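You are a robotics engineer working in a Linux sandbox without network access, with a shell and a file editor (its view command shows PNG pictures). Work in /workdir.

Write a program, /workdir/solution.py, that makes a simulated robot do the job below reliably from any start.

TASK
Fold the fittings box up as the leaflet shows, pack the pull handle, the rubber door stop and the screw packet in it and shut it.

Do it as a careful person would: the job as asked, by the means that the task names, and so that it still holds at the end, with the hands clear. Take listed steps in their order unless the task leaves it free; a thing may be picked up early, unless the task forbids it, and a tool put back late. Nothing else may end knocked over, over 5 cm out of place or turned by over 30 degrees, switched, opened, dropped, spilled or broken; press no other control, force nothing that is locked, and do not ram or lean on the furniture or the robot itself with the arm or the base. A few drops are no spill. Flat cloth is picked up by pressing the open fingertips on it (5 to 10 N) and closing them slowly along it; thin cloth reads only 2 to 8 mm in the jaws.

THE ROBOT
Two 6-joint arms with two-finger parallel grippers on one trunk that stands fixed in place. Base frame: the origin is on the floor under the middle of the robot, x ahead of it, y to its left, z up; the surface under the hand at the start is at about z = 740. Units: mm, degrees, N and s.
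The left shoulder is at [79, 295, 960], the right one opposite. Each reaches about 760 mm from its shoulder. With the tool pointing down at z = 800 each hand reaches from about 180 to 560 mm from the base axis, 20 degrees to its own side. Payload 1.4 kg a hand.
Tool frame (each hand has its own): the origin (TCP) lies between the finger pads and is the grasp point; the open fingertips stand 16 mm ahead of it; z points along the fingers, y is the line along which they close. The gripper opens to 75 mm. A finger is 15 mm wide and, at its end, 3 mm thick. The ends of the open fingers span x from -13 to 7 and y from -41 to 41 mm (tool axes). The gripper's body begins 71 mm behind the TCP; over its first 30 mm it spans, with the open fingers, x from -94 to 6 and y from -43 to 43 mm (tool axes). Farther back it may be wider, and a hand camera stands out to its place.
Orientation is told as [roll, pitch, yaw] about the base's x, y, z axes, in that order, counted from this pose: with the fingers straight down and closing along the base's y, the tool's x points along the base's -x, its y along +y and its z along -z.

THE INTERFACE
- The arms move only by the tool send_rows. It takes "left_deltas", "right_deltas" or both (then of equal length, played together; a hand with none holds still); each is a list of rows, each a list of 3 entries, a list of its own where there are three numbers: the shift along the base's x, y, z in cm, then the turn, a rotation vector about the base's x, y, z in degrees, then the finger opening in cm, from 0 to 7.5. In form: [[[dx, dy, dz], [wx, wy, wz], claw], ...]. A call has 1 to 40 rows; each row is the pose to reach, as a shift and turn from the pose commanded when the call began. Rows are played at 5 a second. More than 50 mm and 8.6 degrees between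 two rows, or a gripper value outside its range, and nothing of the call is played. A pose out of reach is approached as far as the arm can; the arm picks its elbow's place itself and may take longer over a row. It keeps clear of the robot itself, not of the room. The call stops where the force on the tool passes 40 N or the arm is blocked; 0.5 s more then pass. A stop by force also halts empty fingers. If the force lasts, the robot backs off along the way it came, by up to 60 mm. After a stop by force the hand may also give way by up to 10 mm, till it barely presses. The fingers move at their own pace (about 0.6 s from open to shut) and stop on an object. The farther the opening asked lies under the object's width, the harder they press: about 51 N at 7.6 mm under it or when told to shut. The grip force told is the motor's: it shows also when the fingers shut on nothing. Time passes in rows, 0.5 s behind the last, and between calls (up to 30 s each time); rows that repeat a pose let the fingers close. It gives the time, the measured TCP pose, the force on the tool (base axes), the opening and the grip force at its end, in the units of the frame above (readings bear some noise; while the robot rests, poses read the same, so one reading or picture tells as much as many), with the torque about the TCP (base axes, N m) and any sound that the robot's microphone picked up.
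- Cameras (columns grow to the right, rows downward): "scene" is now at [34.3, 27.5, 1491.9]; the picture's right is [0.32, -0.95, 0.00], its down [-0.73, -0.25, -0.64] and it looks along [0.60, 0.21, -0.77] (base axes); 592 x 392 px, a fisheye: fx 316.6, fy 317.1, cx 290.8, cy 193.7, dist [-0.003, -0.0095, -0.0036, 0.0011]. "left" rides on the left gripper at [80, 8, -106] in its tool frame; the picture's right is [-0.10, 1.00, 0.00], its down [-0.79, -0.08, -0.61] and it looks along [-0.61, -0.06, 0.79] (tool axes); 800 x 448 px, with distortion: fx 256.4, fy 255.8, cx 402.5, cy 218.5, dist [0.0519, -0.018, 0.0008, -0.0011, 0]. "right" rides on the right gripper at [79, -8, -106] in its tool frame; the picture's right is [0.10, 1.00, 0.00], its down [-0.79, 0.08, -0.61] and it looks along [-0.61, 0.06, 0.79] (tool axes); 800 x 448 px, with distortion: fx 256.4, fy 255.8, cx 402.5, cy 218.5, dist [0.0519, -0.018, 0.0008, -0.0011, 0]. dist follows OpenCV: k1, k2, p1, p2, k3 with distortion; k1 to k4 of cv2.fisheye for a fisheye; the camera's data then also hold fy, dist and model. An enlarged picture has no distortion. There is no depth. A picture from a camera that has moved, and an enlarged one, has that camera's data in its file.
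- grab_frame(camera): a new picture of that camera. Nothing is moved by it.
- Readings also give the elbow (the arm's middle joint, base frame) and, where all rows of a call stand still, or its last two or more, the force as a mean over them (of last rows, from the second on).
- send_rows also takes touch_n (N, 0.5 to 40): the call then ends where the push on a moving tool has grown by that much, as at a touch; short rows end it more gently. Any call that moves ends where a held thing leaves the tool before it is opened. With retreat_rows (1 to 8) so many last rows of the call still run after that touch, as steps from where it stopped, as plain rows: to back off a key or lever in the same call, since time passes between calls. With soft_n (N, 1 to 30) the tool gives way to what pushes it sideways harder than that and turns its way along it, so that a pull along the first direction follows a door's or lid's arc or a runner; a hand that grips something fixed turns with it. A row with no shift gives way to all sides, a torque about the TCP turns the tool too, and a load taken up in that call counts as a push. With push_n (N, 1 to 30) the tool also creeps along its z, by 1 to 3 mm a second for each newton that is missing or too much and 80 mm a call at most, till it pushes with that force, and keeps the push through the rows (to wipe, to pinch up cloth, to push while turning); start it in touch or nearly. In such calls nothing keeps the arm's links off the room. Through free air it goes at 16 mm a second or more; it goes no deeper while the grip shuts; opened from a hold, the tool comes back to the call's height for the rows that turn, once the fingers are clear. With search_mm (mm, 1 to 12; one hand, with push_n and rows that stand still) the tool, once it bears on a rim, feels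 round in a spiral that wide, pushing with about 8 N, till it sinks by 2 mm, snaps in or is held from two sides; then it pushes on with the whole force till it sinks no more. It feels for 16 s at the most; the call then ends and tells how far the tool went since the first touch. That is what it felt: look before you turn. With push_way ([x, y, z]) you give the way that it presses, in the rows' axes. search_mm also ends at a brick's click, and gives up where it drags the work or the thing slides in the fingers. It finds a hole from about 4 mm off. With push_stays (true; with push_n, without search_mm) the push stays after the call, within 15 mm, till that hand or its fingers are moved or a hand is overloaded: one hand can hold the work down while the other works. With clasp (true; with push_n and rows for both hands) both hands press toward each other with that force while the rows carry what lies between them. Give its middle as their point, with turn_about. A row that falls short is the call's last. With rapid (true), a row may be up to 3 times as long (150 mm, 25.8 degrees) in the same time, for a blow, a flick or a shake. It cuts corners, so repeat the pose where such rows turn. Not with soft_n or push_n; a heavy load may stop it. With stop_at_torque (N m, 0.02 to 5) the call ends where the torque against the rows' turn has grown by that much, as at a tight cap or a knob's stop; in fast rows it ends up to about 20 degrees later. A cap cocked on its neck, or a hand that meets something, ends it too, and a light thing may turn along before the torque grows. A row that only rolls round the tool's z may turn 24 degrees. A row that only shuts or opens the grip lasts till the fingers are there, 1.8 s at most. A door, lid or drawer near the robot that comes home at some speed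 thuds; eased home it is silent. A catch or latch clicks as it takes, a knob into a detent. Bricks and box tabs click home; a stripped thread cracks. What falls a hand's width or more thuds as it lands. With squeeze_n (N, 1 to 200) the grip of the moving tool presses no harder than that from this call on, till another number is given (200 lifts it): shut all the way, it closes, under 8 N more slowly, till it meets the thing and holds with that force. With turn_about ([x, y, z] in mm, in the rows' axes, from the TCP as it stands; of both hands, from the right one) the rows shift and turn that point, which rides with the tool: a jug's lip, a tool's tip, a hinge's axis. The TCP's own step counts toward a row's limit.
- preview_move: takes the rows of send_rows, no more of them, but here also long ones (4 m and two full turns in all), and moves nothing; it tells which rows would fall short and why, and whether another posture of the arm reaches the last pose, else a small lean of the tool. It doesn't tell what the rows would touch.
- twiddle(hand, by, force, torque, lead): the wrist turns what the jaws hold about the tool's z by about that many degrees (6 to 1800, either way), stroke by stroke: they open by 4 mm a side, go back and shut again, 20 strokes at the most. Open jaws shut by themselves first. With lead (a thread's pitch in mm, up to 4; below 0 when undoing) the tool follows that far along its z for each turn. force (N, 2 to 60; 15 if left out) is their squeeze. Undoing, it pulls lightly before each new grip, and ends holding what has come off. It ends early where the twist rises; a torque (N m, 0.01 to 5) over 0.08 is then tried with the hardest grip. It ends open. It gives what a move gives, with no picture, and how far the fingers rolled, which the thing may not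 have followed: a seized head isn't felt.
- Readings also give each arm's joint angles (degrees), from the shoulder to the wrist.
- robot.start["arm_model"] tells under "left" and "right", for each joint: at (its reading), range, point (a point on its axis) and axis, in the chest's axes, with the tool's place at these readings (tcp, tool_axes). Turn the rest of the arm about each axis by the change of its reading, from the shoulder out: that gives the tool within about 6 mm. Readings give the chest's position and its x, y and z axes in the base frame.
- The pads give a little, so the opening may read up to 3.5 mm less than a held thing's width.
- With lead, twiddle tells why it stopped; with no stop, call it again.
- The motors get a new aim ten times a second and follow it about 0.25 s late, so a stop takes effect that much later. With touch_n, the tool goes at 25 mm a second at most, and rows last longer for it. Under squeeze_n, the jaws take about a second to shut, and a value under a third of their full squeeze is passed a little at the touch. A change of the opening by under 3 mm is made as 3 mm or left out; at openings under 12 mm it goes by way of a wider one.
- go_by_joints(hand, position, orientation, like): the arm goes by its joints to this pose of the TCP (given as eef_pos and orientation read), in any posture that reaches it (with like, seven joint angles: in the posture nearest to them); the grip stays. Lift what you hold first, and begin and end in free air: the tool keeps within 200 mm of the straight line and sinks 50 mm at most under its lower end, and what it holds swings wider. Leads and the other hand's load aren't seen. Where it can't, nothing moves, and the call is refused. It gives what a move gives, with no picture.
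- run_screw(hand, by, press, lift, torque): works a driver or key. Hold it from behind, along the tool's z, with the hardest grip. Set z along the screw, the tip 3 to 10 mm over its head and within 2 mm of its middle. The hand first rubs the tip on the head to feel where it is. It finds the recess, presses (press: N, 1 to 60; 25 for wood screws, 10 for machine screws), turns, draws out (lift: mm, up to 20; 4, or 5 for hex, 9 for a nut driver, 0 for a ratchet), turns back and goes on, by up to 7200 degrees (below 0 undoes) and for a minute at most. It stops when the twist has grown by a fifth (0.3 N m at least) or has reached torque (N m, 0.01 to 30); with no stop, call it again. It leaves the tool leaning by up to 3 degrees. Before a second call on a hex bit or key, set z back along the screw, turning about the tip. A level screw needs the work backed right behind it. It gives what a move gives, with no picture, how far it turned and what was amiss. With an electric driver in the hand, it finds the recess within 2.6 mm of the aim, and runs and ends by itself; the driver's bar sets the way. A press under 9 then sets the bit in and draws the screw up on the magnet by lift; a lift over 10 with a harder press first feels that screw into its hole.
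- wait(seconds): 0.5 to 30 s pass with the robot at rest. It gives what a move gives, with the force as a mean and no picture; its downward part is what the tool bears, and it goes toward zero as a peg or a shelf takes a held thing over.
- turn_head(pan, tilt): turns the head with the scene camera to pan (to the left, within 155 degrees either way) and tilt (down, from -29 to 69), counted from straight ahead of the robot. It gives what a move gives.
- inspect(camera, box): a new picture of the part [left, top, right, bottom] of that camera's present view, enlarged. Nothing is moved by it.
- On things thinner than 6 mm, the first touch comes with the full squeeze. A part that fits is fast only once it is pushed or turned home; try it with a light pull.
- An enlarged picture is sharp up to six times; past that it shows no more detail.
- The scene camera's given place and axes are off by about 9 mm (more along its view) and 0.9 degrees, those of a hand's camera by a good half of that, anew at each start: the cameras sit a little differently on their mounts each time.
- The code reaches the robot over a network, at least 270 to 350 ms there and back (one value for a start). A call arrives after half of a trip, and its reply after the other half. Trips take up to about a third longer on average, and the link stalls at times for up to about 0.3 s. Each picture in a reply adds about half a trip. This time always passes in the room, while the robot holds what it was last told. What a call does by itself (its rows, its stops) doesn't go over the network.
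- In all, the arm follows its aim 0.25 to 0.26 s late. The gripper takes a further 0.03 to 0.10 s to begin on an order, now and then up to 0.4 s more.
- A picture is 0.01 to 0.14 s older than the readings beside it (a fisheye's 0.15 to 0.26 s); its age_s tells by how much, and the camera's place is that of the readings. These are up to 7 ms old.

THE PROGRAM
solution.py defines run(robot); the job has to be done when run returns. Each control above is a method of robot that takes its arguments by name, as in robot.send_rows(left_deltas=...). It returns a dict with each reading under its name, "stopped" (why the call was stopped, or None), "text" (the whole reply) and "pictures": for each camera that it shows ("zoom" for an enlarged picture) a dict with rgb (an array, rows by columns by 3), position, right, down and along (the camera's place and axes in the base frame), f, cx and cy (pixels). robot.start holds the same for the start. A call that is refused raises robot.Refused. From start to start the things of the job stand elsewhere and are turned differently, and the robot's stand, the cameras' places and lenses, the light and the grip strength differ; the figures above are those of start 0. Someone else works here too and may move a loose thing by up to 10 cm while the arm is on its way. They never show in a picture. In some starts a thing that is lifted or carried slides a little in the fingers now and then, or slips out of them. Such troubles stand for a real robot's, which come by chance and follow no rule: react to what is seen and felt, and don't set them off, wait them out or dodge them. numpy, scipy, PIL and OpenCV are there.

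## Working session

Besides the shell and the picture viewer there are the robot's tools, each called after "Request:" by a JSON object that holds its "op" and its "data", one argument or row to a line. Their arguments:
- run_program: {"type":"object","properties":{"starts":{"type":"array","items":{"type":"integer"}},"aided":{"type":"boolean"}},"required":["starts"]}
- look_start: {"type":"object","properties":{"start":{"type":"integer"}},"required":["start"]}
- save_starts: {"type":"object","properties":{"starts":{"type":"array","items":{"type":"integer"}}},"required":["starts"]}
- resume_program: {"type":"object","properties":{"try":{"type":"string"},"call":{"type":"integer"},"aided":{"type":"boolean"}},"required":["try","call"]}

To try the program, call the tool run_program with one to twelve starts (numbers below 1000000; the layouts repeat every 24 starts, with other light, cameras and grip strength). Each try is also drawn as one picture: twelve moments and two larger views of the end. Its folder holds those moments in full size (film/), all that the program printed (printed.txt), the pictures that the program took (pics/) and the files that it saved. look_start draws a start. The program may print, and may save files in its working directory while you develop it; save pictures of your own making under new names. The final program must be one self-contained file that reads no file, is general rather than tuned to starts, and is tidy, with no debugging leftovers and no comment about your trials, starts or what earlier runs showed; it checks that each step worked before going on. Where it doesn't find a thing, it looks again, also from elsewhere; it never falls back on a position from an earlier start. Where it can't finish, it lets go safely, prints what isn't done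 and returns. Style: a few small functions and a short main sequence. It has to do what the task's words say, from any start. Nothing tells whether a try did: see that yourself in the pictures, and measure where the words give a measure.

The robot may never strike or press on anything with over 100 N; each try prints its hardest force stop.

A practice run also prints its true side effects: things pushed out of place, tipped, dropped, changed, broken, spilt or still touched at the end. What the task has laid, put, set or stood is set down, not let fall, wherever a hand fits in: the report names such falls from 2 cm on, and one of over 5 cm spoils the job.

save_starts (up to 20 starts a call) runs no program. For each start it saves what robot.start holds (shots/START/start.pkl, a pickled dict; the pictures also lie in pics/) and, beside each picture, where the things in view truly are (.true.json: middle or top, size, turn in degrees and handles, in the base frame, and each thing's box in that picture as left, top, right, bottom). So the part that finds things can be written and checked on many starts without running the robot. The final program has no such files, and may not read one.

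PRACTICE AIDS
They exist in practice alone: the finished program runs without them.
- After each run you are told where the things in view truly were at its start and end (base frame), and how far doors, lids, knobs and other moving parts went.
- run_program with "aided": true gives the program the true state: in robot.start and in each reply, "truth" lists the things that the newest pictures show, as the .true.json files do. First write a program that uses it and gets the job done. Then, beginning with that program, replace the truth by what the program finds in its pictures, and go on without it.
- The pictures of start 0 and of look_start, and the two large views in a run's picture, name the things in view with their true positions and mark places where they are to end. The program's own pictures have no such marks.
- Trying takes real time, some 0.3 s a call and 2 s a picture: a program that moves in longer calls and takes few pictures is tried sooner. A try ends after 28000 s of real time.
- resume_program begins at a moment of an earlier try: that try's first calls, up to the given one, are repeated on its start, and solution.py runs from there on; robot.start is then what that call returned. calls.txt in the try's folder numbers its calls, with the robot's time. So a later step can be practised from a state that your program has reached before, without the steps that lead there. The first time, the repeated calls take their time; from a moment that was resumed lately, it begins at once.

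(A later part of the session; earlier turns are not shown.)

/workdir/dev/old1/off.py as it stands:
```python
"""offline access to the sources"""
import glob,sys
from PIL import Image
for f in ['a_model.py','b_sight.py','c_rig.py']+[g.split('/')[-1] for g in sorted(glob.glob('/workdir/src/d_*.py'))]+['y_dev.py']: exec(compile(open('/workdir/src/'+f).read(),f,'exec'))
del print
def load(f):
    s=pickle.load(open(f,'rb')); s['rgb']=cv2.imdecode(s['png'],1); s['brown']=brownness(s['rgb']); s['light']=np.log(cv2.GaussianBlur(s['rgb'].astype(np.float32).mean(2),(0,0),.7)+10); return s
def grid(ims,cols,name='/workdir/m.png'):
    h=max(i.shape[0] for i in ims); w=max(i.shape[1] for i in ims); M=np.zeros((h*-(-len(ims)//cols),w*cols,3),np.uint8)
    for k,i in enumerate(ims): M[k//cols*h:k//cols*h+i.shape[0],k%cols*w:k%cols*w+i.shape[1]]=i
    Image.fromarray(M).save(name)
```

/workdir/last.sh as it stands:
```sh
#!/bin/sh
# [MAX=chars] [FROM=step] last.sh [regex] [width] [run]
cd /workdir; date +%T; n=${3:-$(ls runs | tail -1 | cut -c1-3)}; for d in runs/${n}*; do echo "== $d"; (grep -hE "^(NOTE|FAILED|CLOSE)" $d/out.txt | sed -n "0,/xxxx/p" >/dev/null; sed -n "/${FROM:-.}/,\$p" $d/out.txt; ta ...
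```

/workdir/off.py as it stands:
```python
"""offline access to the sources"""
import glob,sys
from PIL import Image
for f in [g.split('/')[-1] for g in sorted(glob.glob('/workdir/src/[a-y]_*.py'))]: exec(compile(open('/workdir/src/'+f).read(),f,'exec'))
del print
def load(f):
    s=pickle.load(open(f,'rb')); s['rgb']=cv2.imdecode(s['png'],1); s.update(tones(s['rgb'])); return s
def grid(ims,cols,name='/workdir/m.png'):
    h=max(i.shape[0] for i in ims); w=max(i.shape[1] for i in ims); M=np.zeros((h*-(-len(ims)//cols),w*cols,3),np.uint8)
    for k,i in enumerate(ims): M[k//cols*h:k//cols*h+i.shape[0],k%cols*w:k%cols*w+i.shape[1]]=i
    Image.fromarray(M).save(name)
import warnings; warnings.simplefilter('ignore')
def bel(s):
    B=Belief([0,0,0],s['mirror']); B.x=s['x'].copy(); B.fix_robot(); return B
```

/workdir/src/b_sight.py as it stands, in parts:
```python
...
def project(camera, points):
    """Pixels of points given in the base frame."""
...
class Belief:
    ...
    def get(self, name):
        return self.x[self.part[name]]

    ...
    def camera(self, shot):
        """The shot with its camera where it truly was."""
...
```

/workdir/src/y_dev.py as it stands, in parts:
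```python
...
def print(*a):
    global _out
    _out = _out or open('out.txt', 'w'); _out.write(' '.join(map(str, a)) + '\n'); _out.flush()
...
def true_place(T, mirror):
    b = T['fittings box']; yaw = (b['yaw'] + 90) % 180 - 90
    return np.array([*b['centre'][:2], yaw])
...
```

Request:
{"op": "run_program", "data": {
  "starts": [4,6,8,11,13,14],
  "aided": true
}}

```text
start 4: the program ran to its end; ended at 218 s after 81 calls; force stops 1, the hardest at 40 N; side effects: fb stop was dropped, not set down; fb screws was dropped, not set down; rubber door stop was let fall 7 cm into its place; screw packet was let fall 6 cm into its place; picture: runs/074_start4/film.png
truly, at the start (base frame, mm): fittings box middle [369.0, 29.0, 741.0], turned 156.0 degrees; pull handle middle [519.0, 348.0, 750.0], turned -47.0 degrees; fittings box inside top [368.0, 28.0, 743.0], turned 156.0 degrees; rubber door stop middle [329.0, 322.0, 750.0], turned -165.0 degrees; screw packet middle [448.0, -376.0, 750.0], turned -45.0 degrees; fittings box back wall middle [327.0, -63.0, 741.0], turned to -0.0 degrees (shut 90.0, open 0.0); fittings box lid middle [288.0, -151.0, 741.0], turned to 0.0 degrees (shut 90.0, open 0.0); hanger screw middle [370.0, 503.0, 762.0], turned 0.0 degrees; hanger screw middle [370.0, 478.0, 762.0], turned 0.0 degrees; hanger screw middle [370.0, 528.0, 762.0], turned 0.0 degrees; hanger screw middle [370.0, 453.0, 762.0], turned 0.0 degrees; hub cap middle [300.0, 605.0, 745.0], turned 0.0 degrees; electric cross screwdriver middle [484.0, 470.0, 899.0], turned -90.0 degrees; screw block middle [370.0, 490.0, 750.0], turned -90.0 degrees; fittings box left lid wing middle [392.0, -201.0, 741.0], turned to 0.0 degrees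 (shut 90.0, open 0.0); fittings box left back ear middle [442.0, -114.0, 741.0], turned to 0.0 degrees (shut 90.0, open 0.0)
truly, at the end (base frame, mm): fittings box middle [382.0, 14.0, 741.0], turned 156.0 degrees; pull handle middle [532.0, 151.0, 752.0], turned 69.0 degrees; fittings box inside top [381.0, 13.0, 743.0], turned 156.0 degrees; rubber door stop middle [459.0, -47.0, 754.0], turned -83.0 degrees; screw packet middle [381.0, 28.0, 763.0], turned -169.0 degrees; electric cross screwdriver middle [484.0, 470.0, 899.0], turned -90.0 degrees; hanger screw middle [370.0, 478.0, 762.0], turned 0.0 degrees; hanger screw middle [370.0, 453.0, 762.0], turned 0.0 degrees; hanger screw middle [370.0, 503.0, 762.0], turned 0.0 degrees; hanger screw middle [370.0, 528.0, 762.0], turned 0.0 degrees; way bar (green end pushed in: it drives in; red: o middle [479.0, 470.0, 848.0], slid to 5.0 (shut -5.0, open 5.0); screw block middle [370.0, 490.0, 750.0], turned -90.0 degrees; hub cap middle [300.0, 605.0, 745.0], turned 0.0 degrees; hub cap middle [300.0, 660.0, 745.0], turned 0.0 degrees; tool block middle [485.0, 470.0, 775.0], turned -90.0 degrees; fittings box lid flap middle [263.0, -249.0, 742.0], turned to 0.0 degrees (shut 90.0, open 0.0)
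truly, parts that move: fittings box back wall turns from 90 (shut) to 0 (open) degrees: -0 at the start, -0 to -0 on the way, -0 at the end; fittings box lid turns from 90 (shut) to 0 (open) degrees: 0 at the start, 0 to 0 on the way, 0 at the end; fittings box left lid wing turns from 90 (shut) to 0 (open) degrees: 0 at the start, 0 to 0 on the way, 0 at the end; fittings box left back ear turns from 90 (shut) to 0 (open) degrees: 0 at the start, 0 to 0 on the way, 0 at the end; way bar (green end pushed in: it drives in; red: o slides from -5 (shut) to 5 (open) mm: 5 at the start, 5 to 5 on the way, 5 at the end; electric cross screwdriver shaft turns from 0 (shut) to 360 (open) degrees: -0 at the start, -0 to -0 on the way, -0 at the end; fittings box lid flap turns from 90 (shut) to 0 (open) degrees: 0 at the start, 0 to 0 on the way, 0 at the end; fittings box right front ear turns from 90 (shut) to 0 (open) degrees: -0 at the start, -0 to -0 on the way, 0 at the end

start 6: the program ran to its end; ended at 220 s after 81 calls; force stops 0; side effects: fb stop was dropped, not set down; rubber door stop was let fall 6 cm into its place; picture: runs/074_start6/film.png
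truly, at the start (base frame, mm): fittings box middle [443.0, -149.0, 741.0], turned -4.0 degrees; pull handle middle [544.0, 216.0, 750.0], turned -77.0 degrees; fittings box inside top [443.0, -147.0, 743.0], turned -4.0 degrees; rubber door stop middle [256.0, 159.0, 750.0], turned -69.0 degrees; screw packet middle [472.0, -443.0, 750.0], turned -23.0 degrees; fittings box left lid wing middle [342.0, 59.0, 741.0], turned to 0.0 degrees (shut 90.0, open 0.0); fittings box left back ear middle [325.0, -40.0, 741.0], turned to 0.0 degrees (shut 90.0, open 0.0); fittings box left front ear middle [310.0, -242.0, 741.0], turned to -0.0 degrees (shut 90.0, open 0.0); fittings box left side middle [317.0, -140.0, 741.0], turned to 0.0 degrees (shut 90.0, open 0.0); fittings box lid middle [457.0, 48.0, 741.0], turned to 0.0 degrees (shut 90.0, open 0.0); fittings box front wall middle [436.0, -250.0, 741.0], turned to -0.0 degrees (shut 90.0, open 0.0); fittings box back wall middle [450.0, -48.0, 741.0], turned to -0.0 degrees (shut 90.0, open 0.0); fittings box wall top middle [434.0, -278.0, 741.0], turned to -0.0 degrees (shut 90.0, open 0.0); fittings box inner wall middle [432.0, -305.0, 741.0], turned to -0.0 degrees (shut 90.0, open 0.0); fittings box lid flap middle [464.0, 139.0, 741.0], turned to 0.0 degrees (shut 90.0, open 0.0); fittings box right front ear middle [562.0, -260.0, 741.0], turned to -0.0 degrees (shut 90.0, open 0.0)
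truly, at the end (base frame, mm): fittings box middle [461.0, -152.0, 741.0], turned -5.0 degrees; pull handle middle [442.0, 177.0, 748.0], turned 0.0 degrees; fittings box inside top [461.0, -150.0, 743.0], turned -5.0 degrees; rubber door stop middle [453.0, -88.0, 753.0], turned 123.0 degrees; screw packet middle [398.0, 19.0, 773.0], turned 128.0 degrees; electric cross screwdriver middle [484.0, 420.0, 899.0], turned -90.0 degrees; hanger screw middle [370.0, 478.0, 762.0], turned 0.0 degrees; hanger screw middle [370.0, 453.0, 762.0], turned 0.0 degrees; hanger screw middle [370.0, 428.0, 762.0], turned 0.0 degrees; way bar (green end pushed in: it drives in; red: o middle [479.0, 420.0, 848.0], slid to 5.0 (shut -5.0, open 5.0); hanger screw middle [370.0, 403.0, 762.0], turned 0.0 degrees; hub cap middle [300.0, 555.0, 745.0], turned 0.0 degrees; screw block middle [370.0, 440.0, 750.0], turned -90.0 degrees; hub cap middle [300.0, 610.0, 745.0], turned 0.0 degrees; tool block middle [485.0, 420.0, 775.0], turned -90.0 degrees; nylon wheel middle [300.0, 680.0, 745.0], turned -90.0 degrees
truly, parts that move: fittings box left lid wing turns from 90 (shut) to 0 (open) degrees: 0 at the start, 0 to 0 on the way, 0 at the end; fittings box left back ear turns from 90 (shut) to 0 (open) degrees: 0 at the start, 0 to 0.1 on the way, 0.1 at the end; fittings box left front ear turns from 90 (shut) to 0 (open) degrees: -0 at the start, -0 to -0 on the way, 0 at the end; fittings box left side turns from 90 (shut) to 0 (open) degrees: 0 at the start, 0 to 0 on the way, 0 at the end; fittings box lid turns from 90 (shut) to 0 (open) degrees: 0 at the start, 0 to 0.2 on the way, 0 at the end; fittings box front wall turns from 90 (shut) to 0 (open) degrees: -0 at the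 start, -0 to 0.2 on the way, 0.1 at the end; fittings box back wall turns from 90 (shut) to 0 (open) degrees: -0 at the start, -0 to -0 on the way, -0 at the end; fittings box wall top turns from 90 (shut) to 0 (open) degrees: -0 at the start, -0 to -0 on the way, 0 at the end

start 8: the program ran to its end; ended at 212 s after 79 calls; force stops 1, the hardest at 40 N; side effects: fb screws was dropped, not set down; rubber door stop was let fall 5 cm into its place; screw packet was let fall 8 cm into its place; picture: runs/074_start8/film.png
truly, at the start (base frame, mm): fittings box middle [398.0, -134.0, 741.0], turned -16.0 degrees; pull handle middle [604.0, 216.0, 750.0], turned 54.0 degrees; fittings box inside top [398.0, -132.0, 743.0], turned -16.0 degrees; rubber door stop middle [358.0, 370.0, 750.0], turned -144.0 degrees; screw packet middle [543.0, -359.0, 750.0], turned -170.0 degrees; electric cross screwdriver middle [534.0, 470.0, 899.0], turned -90.0 degrees; hanger screw middle [420.0, 503.0, 762.0], turned 0.0 degrees; hanger screw middle [420.0, 478.0, 762.0], turned 0.0 degrees; hanger screw middle [420.0, 528.0, 762.0], turned 0.0 degrees; hanger screw middle [420.0, 453.0, 762.0], turned 0.0 degrees; screw block middle [420.0, 490.0, 750.0], turned -90.0 degrees; fittings box front wall middle [370.0, -231.0, 741.0], turned to -0.0 degrees (shut 90.0, open 0.0); way bar (green end pushed in: it drives in; red: o middle [529.0, 470.0, 848.0], slid to 5.0 (shut -5.0, open 5.0); fittings box wall top middle [363.0, -258.0, 741.0], turned to -0.0 degrees (shut 90.0, open 0.0); hub cap middle [350.0, 605.0, 745.0], turned 0.0 degrees; fittings box inner wall middle [355.0, -284.0, 741.0], turned to -0.0 degrees (shut 90.0, open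 0.0)
truly, at the end (base frame, mm): fittings box middle [418.0, -130.0, 741.0], turned -13.0 degrees; pull handle middle [427.0, 203.0, 750.0], turned -17.0 degrees; fittings box inside top [419.0, -128.0, 743.0], turned -13.0 degrees; rubber door stop middle [452.0, -86.0, 754.0], turned 69.0 degrees; screw packet middle [417.0, -7.0, 753.0], turned -75.0 degrees; electric cross screwdriver middle [534.0, 470.0, 899.0], turned -90.0 degrees; hanger screw middle [420.0, 478.0, 762.0], turned 0.0 degrees; hanger screw middle [420.0, 453.0, 762.0], turned 0.0 degrees; hanger screw middle [420.0, 503.0, 762.0], turned 0.0 degrees; hanger screw middle [420.0, 528.0, 762.0], turned 0.0 degrees; screw block middle [420.0, 490.0, 750.0], turned -90.0 degrees; hub cap middle [350.0, 605.0, 745.0], turned 0.0 degrees; hub cap middle [350.0, 660.0, 745.0], turned 0.0 degrees; fittings box inner wall middle [383.0, -282.0, 742.0], turned to 0.0 degrees (shut 90.0, open 0.0); tool block middle [535.0, 470.0, 775.0], turned -90.0 degrees; fittings box wall top middle [389.0, -256.0, 742.0], turned to 0.0 degrees (shut 90.0, open 0.0)
truly, parts that move: fittings box front wall turns from 90 (shut) to 0 (open) degrees: -0 at the start, -0 to -0 on the way, 0 at the end; way bar (green end pushed in: it drives in; red: o slides from -5 (shut) to 5 (open) mm: 5 at the start, 5 to 5 on the way, 5 at the end; fittings box wall top turns from 90 (shut) to 0 (open) degrees: -0 at the start, -0 to -0 on the way, 0 at the end; fittings box inner wall turns from 90 (shut) to 0 (open) degrees: -0 at the start, -0 to -0 on the way, 0 at the end; electric cross screwdriver shaft turns from 0 (shut) to 360 (open) degrees: -0 at the start, -0 to -0 on the way, -0 at the end; fittings box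 left front ear turns from 90 (shut) to 0 (open) degrees: -0 at the start, -0 to 0.1 on the way, 0.1 at the end; fittings box left side turns from 90 (shut) to 0 (open) degrees: 0 at the start, 0 to 0.1 on the way, 0.1 at the end; fittings box left lid wing turns from 90 (shut) to 0 (open) degrees: 0 at the start, 0 to 0 on the way, 0 at the end

start 11: the program crashed; ended at 54 s after 24 calls; force stops 0; side effects: none; picture: runs/074_start11/film.png
truly, at the start (base frame, mm): fittings box middle [296.0, 37.0, 741.0], turned 13.0 degrees; pull handle middle [593.0, 356.0, 750.0], turned -10.0 degrees; fittings box inside top [296.0, 38.0, 743.0], turned 13.0 degrees; rubber door stop middle [417.0, 352.0, 750.0], turned -99.0 degrees; screw packet middle [410.0, -292.0, 750.0], turned 19.0 degrees; fittings box wall top middle [326.0, -89.0, 741.0], turned to -0.0 degrees (shut 90.0, open 0.0); fittings box front wall middle [319.0, -62.0, 741.0], turned to -0.0 degrees (shut 90.0, open 0.0); fittings box inner wall middle [332.0, -116.0, 741.0], turned to -0.0 degrees (shut 90.0, open 0.0); fittings box right lid wing middle [363.0, 258.0, 741.0], turned to 0.0 degrees (shut 90.0, open 0.0); electric cross screwdriver middle [434.0, 520.0, 899.0], turned -90.0 degrees; fittings box lid flap middle [230.0, 318.0, 741.0], turned to 0.0 degrees (shut 90.0, open 0.0); fittings box right front ear middle [442.0, -34.0, 741.0], turned to -0.0 degrees (shut 90.0, open 0.0); fittings box lid middle [251.0, 229.0, 741.0], turned to 0.0 degrees (shut 90.0, open 0.0); fittings box left front ear middle [197.0, -92.0, 741.0], turned to -0.0 degrees (shut 90.0, open 0.0); way bar (green end pushed in: it drives in; red: o middle [429.0, 520.0, 848.0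], slid to 5.0 (shut -5.0, open 5.0); fittings box right back ear middle [396.0, 164.0, 741.0], turned to 0.0 degrees (shut 90.0, open 0.0)
truly, at the end (base frame, mm): fittings box middle [296.0, 37.0, 741.0], turned 13.0 degrees; pull handle middle [593.0, 356.0, 750.0], turned -10.0 degrees; fittings box inside top [296.0, 38.0, 743.0], turned 13.0 degrees; rubber door stop middle [417.0, 352.0, 750.0], turned -99.0 degrees; screw packet middle [410.0, -292.0, 750.0], turned 19.0 degrees; electric cross screwdriver middle [434.0, 520.0, 899.0], turned -90.0 degrees; screw block middle [320.0, 540.0, 750.0], turned -90.0 degrees; tool block middle [435.0, 520.0, 775.0], turned -90.0 degrees; fittings box lid flap middle [230.0, 318.0, 741.0], turned to 0.0 degrees (shut 90.0, open 0.0); hub cap middle [250.0, 655.0, 745.0], turned 0.0 degrees; hub cap middle [250.0, 710.0, 745.0], turned 0.0 degrees; fittings box right lid wing middle [363.0, 258.0, 741.0], turned to 0.0 degrees (shut 90.0, open 0.0); fittings box lid middle [251.0, 229.0, 741.0], turned to 0.0 degrees (shut 90.0, open 0.0); fittings box left lid wing middle [138.0, 205.0, 741.0], turned to 0.0 degrees (shut 90.0, open 0.0); nylon wheel middle [250.0, 780.0, 745.0], turned -90.0 degrees; fittings box back wall middle [273.0, 135.0, 741.0], turned to -0.0 degrees (shut 90.0, open 0.0)
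truly, parts that move: fittings box wall top turns from 90 (shut) to 0 (open) degrees: -0 at the start, -0 to -0 on the way, -0 at the end; fittings box front wall turns from 90 (shut) to 0 (open) degrees: -0 at the start, -0 to -0 on the way, -0 at the end; fittings box inner wall turns from 90 (shut) to 0 (open) degrees: -0 at the start, -0 to -0 on the way, -0 at the end; fittings box right lid wing turns from 90 (shut) to 0 (open) degrees: 0 at the start, 0 to 0 on the way, 0 at the end; fittings box lid flap turns from 90 (shut) to 0 (open) degrees: 0 at the start, 0 to 0 on the way, 0 at the end; fittings box right front ear turns from 90 (shut) to 0 (open) degrees: -0 at the start, -0 to -0 on the way, -0 at the end; fittings box lid turns from 90 (shut) to 0 (open) degrees: 0 at the start, 0 to 0 on the way, 0 at the end; fittings box left front ear turns from 90 (shut) to 0 (open) degrees: -0 at the start, -0 to -0 on the way, -0 at the end
Traceback (most recent call last):
  File "solution.py", line 1662, in run
    rig = Rig(Tap(robot)); RIG[:] = [rig]; VERBOSE[0] = 0; calibrate(rig); save(rig, 'calibrate')
                                                           ~~~~~~~~~^^^^^
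  File "solution.py", line 851, in calibrate
    raise Failed("the pictures of the blank do not agree")
<run_path>.Failed: the pictures of the blank do not agree

start 13: the program ran to its end; ended at 199 s after 77 calls; force stops 0; side effects: fb stop was dropped, not set down; fb screws was dropped, not set down; rubber door stop was let fall 7 cm into its place; screw packet was let fall 7 cm into its place; picture: runs/074_start13/film.png
truly, at the start (base frame, mm): fittings box middle [411.0, -31.0, 741.0], turned 157.0 degrees; pull handle middle [513.0, 295.0, 750.0], turned 158.0 degrees; fittings box inside top [410.0, -32.0, 743.0], turned 157.0 degrees; rubber door stop middle [498.0, 194.0, 750.0], turned 140.0 degrees; screw packet middle [404.0, -429.0, 750.0], turned 107.0 degrees; fittings box right front ear middle [335.0, 113.0, 741.0], turned to -0.0 degrees (shut 90.0, open 0.0); fittings box lid middle [333.0, -212.0, 741.0], turned to 0.0 degrees (shut 90.0, open 0.0); fittings box right lid wing middle [226.0, -170.0, 741.0], turned to 0.0 degrees (shut 90.0, open 0.0); fittings box back wall middle [371.0, -124.0, 741.0], turned to -0.0 degrees (shut 90.0, open 0.0); fittings box right back ear middle [255.0, -74.0, 741.0], turned to 0.0 degrees (shut 90.0, open 0.0); fittings box right side middle [295.0, 19.0, 741.0], turned to 0.0 degrees (shut 90.0, open 0.0); fittings box lid flap middle [297.0, -296.0, 741.0], turned to 0.0 degrees (shut 90.0, open 0.0); fittings box wall top middle [462.0, 88.0, 741.0], turned to -0.0 degrees (shut 90.0, open 0.0); fittings box front wall middle [451.0, 62.0, 741.0], turned to -0.0 degrees (shut 90.0, open 0.0); fittings box inner wall middle [472.0, 113.0, 741.0], turned to -0.0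 degrees (shut 90.0, open 0.0); fittings box left lid wing middle [439.0, -261.0, 741.0], turned to 0.0 degrees (shut 90.0, open 0.0)
truly, at the end (base frame, mm): fittings box middle [407.0, -22.0, 741.0], turned 158.0 degrees; pull handle middle [462.0, 291.0, 748.0], turned 152.0 degrees; fittings box inside top [406.0, -24.0, 743.0], turned 158.0 degrees; rubber door stop middle [453.0, -80.0, 754.0], turned 76.0 degrees; screw packet middle [390.0, 27.0, 763.0], turned 14.0 degrees; electric cross screwdriver middle [484.0, 420.0, 899.0], turned -90.0 degrees; hanger screw middle [370.0, 478.0, 762.0], turned 0.0 degrees; hanger screw middle [370.0, 453.0, 762.0], turned 0.0 degrees; hanger screw middle [370.0, 428.0, 762.0], turned 0.0 degrees; hub cap middle [300.0, 555.0, 745.0], turned 0.0 degrees; hanger screw middle [370.0, 403.0, 762.0], turned 0.0 degrees; way bar (green end pushed in: it drives in; red: o middle [479.0, 420.0, 848.0], slid to 5.0 (shut -5.0, open 5.0); screw block middle [370.0, 440.0, 750.0], turned -90.0 degrees; hub cap middle [300.0, 610.0, 745.0], turned 0.0 degrees; fittings box lid flap middle [300.0, -291.0, 741.0], turned to 0.0 degrees (shut 90.0, open 0.0); tool block middle [485.0, 420.0, 775.0], turned -90.0 degrees
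truly, parts that move: fittings box right front ear turns from 90 (shut) to 0 (open) degrees: -0 at the start, -0 to -0 on the way, 0 at the end; fittings box lid turns from 90 (shut) to 0 (open) degrees: 0 at the start, 0 to 0 on the way, -0 at the end; fittings box right lid wing turns from 90 (shut) to 0 (open) degrees: 0 at the start, 0 to 0 on the way, 0 at the end; fittings box back wall turns from 90 (shut) to 0 (open) degrees: -0 at the start, -0 to -0 on the way, 0 at the end; fittings box right back ear turns from 90 (shut) to 0 (open) degrees: 0 at the start, 0 to 0 on the way, 0 at the end; fittings box right side turns from 90 (shut) to 0 (open) degrees: 0 at the start, 0 to 0 on the way, 0 at the end; fittings box lid flap turns from 90 (shut) to 0 (open) degrees: 0 at the start, 0 to 0 on the way, 0 at the end; fittings box wall top turns from 90 (shut) to 0 (open) degrees: -0 at the start, -0 to -0 on the way, 0 at the end

start 14: the program ran to its end; ended at 218 s after 80 calls; force stops 1, the hardest at 40 N; side effects: fb screws was dropped, not set down; screw packet was let fall 5 cm into its place; picture: runs/074_start14/film.png
truly, at the start (base frame, mm): fittings box middle [417.0, -16.0, 741.0], turned -23.0 degrees; pull handle middle [546.0, 355.0, 750.0], turned -17.0 degrees; fittings box inside top [418.0, -15.0, 743.0], turned -23.0 degrees; rubber door stop middle [388.0, 324.0, 750.0], turned 51.0 degrees; screw packet middle [551.0, -348.0, 750.0], turned 57.0 degrees; hanger screw middle [370.0, 528.0, 762.0], turned 0.0 degrees; hanger screw middle [370.0, 503.0, 762.0], turned 0.0 degrees; hub cap middle [300.0, 605.0, 745.0], turned 0.0 degrees; electric cross screwdriver middle [484.0, 470.0, 899.0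], turned -90.0 degrees; hanger screw middle [370.0, 478.0, 762.0], turned 0.0 degrees; fittings box wall top middle [368.0, -136.0, 741.0], turned to 0.0 degrees (shut 90.0, open 0.0); fittings box inner wall middle [357.0, -161.0, 741.0], turned to 0.0 degrees (shut 90.0, open 0.0); fittings box left front ear middle [262.0, -63.0, 741.0], turned to -0.0 degrees (shut 90.0, open 0.0); fittings box front wall middle [378.0, -110.0, 741.0], turned to -0.0 degrees (shut 90.0, open 0.0); screw block middle [370.0, 490.0, 750.0], turned -90.0 degrees; hub cap middle [300.0, 660.0, 745.0], turned 0.0 degrees
truly, at the end (base frame, mm): fittings box middle [424.0, -29.0, 741.0], turned -20.0 degrees; pull handle middle [544.0, 128.0, 753.0], turned 56.0 degrees; fittings box inside top [425.0, -27.0, 743.0], turned -20.0 degrees; rubber door stop middle [423.0, 71.0, 762.0], turned -47.0 degrees; screw packet middle [389.0, -12.0, 753.0], turned 100.0 degrees; electric cross screwdriver middle [484.0, 470.0, 899.0], turned -90.0 degrees; hanger screw middle [370.0, 478.0, 762.0], turned 0.0 degrees; hanger screw middle [370.0, 453.0, 762.0], turned 0.0 degrees; hanger screw middle [370.0, 503.0, 762.0], turned 0.0 degrees; hanger screw middle [370.0, 528.0, 762.0], turned 0.0 degrees; screw block middle [370.0, 490.0, 750.0], turned -90.0 degrees; hub cap middle [300.0, 605.0, 745.0], turned 0.0 degrees; hub cap middle [300.0, 660.0, 745.0], turned 0.0 degrees; tool block middle [485.0, 470.0, 775.0], turned -90.0 degrees; nylon wheel middle [300.0, 730.0, 745.0], turned -90.0 degrees; fittings box left lid wing middle [385.0, 199.0, 742.0], turned to 0.0 degrees (shut 90.0, open 0.0)
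truly, parts that move: fittings box wall top turns from 90 (shut) to 0 (open) degrees: 0 at the start, 0 to 0.3 on the way, 0.3 at the end; fittings box inner wall turns from 90 (shut) to 0 (open) degrees: 0 at the start, 0 to 0.1 on the way, 0.1 at the end; fittings box left front ear turns from 90 (shut) to 0 (open) degrees: -0 at the start, -0 to 0.1 on the way, 0.1 at the end; fittings box front wall turns from 90 (shut) to 0 (open) degrees: -0 at the start, -0 to 0.2 on the way, 0.1 at the end; way bar (green end pushed in: it drives in; red: o slides from -5 (shut) to 5 (open) mm: 5 at the start, 5 to 5 on the way, 5 at the end; electric cross screwdriver shaft turns from 0 (shut) to 360 (open) degrees: -0 at the start, -0 to -0 on the way, -0 at the end; fittings box left lid wing turns from 90 (shut) to 0 (open) degrees: 0 at the start, 0 to 0 on the way, 0 at the end; fittings box left back ear turns from 90 (shut) to 0 (open) degrees: 0 at the start, 0 to 0 on the way, 0 at the end
```

```bash
cd /workdir && MAX=700 ./last.sh '^(NOTE|FAILED|POSE|CHECK|Trace|.*Error)' 100
```

```text
22:26:25
== runs/074_start11
FAILED 24 the pictures of the blank do not agree [0.65, 0.65, 0.81, 0.98, 0.45, 0.76, 0.94, 0.7];
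== runs/074_start13
@ calibrate 25 t51;NOTE 41 ['stopped in row 40 (left hand): the arm was blocked (hand on something outside); the comman;NOTE 44 ['stopped in row 31 (left hand): the arm was blocked; the commanded pose is now the measured;NOTE 46 ['left hand out of reach, approached as far as the arm can: row 1 (row 1: joint 4 at its end;POSE pull handle [462. 291. 748.] 152.0 90;POSE rubber door stop [453. -80. 754.] 76.0 180;POSE screw packet [390. 27. 763.] 14.0 90;@ scrambled 77 t199;
== runs/074_start14
@ calibrate 25 t54;NOTE 57 ['stopped in row 5 (right hand): the force on the tool passed its limit at 40 N (the reading;POSE pull handle [544. 128. 753.] 56.0 0;POSE rubber door stop [423. 71. 762.] -47.0 90;POSE screw packet [389. -12. 753.] 100.0 180;@ scrambled 80 t218;
== runs/074_start4
@ calibrate 25 t53;NOTE 57 ['stopped in row 5 (right hand): the force on the tool passed its limit at 40 N (the reading;POSE pull handle [532. 151. 752.] 69.0 2;POSE rubber door stop [459. -47. 754.] -83.0 0;POSE screw packet [381. 28. 763.] -169.0 90;@ scrambled 81 t218;
== runs/074_start6
@ calibrate 25 t53;NOTE 36 ['stopped in row 6 (left hand): the arm was blocked (hand on something outside); the command;POSE pull handle [442. 177. 748.] 0.0 90;POSE rubber door stop [453. -88. 753.] 123.0 180;POSE screw packet [398. 19. 773.] 128.0 90;@ scrambled 81 t220;
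== runs/074_start8
@ calibrate 25 t52;NOTE 45 ['stopped in row 40 (left hand): the force on the tool passed its limit at 40 N (the reading;POSE pull handle [427. 203. 750.] -17.0 0;POSE rubber door stop [452. -86. 754.] 69.0 180;POSE screw packet [417. -7. 753.] -75.0 180;@ scrambled 79 t212;
```

```bash
cd /workdir && cat > poses.py <<'E'
from off import *
def loadall(f):
    o=[]; f=open(f,'rb')
    try:
        while 1: o.append(pickle.load(f))
    except EOFError: return o
def cases():
    for st in (4,6,8,13,14):
        r=f'runs/074_start{st}'; V=loadall(r+'/views.pkl'); n0=V[0][0]
        ns=sorted(int(f[-7:-4]) for f in glob.glob(r+'/shots/*') if int(f[-7:-4])<n0)[-2:]
        Z2=[load(f'{r}/shots/{n:03d}.pkl') for n in ns]; s0=load(r+'/shots/026.pkl'); off=bel(s0).get('place')-true_place(s0['T'],1)
        for name in ('pull handle','rubber door stop','screw packet'):
            H=[load(f'{r}/shots/{n:03d}.pkl') for n,m in V if m==name]; t=H[0]['T'][name]; p=np.array([*(t['centre'][:2]+off[:2]),t['yaw']])
            yield st,name,t,p,Z2[int(p[1]<0)],H
if __name__=='__main__':
    ims=[]
    for st,name,t,p,z,H in cases():
        if t['tilt']<20: continue
        print(st,name[:4],t['tilt'],t['centre'][2],end='; ')
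        for s,h in ((z,50),(H[0],100),(H[1],100)):
            c=project(bel(s).camera(s),[*p[:2],755])[0]; ims.append(cv2.resize(cv2.getRectSubPix(s['rgb'],(2*h,2*h),c.tolist()),(130,130),interpolation=cv2.INTER_CUBIC))
    grid(ims,9)
E
python3 poses.py
```

```text
4 scre 90 763.0; 6 pull 90 748.0; 6 rubb 180 753.0; 6 scre 90 773.0; 8 rubb 180 754.0; 8 scre 180 753.0; 13 pull 90 748.0; 13 rubb 180 754.0; 13 scre 90 763.0; 14 rubb 90 762.0; 14 scre 180 753.0; 
```

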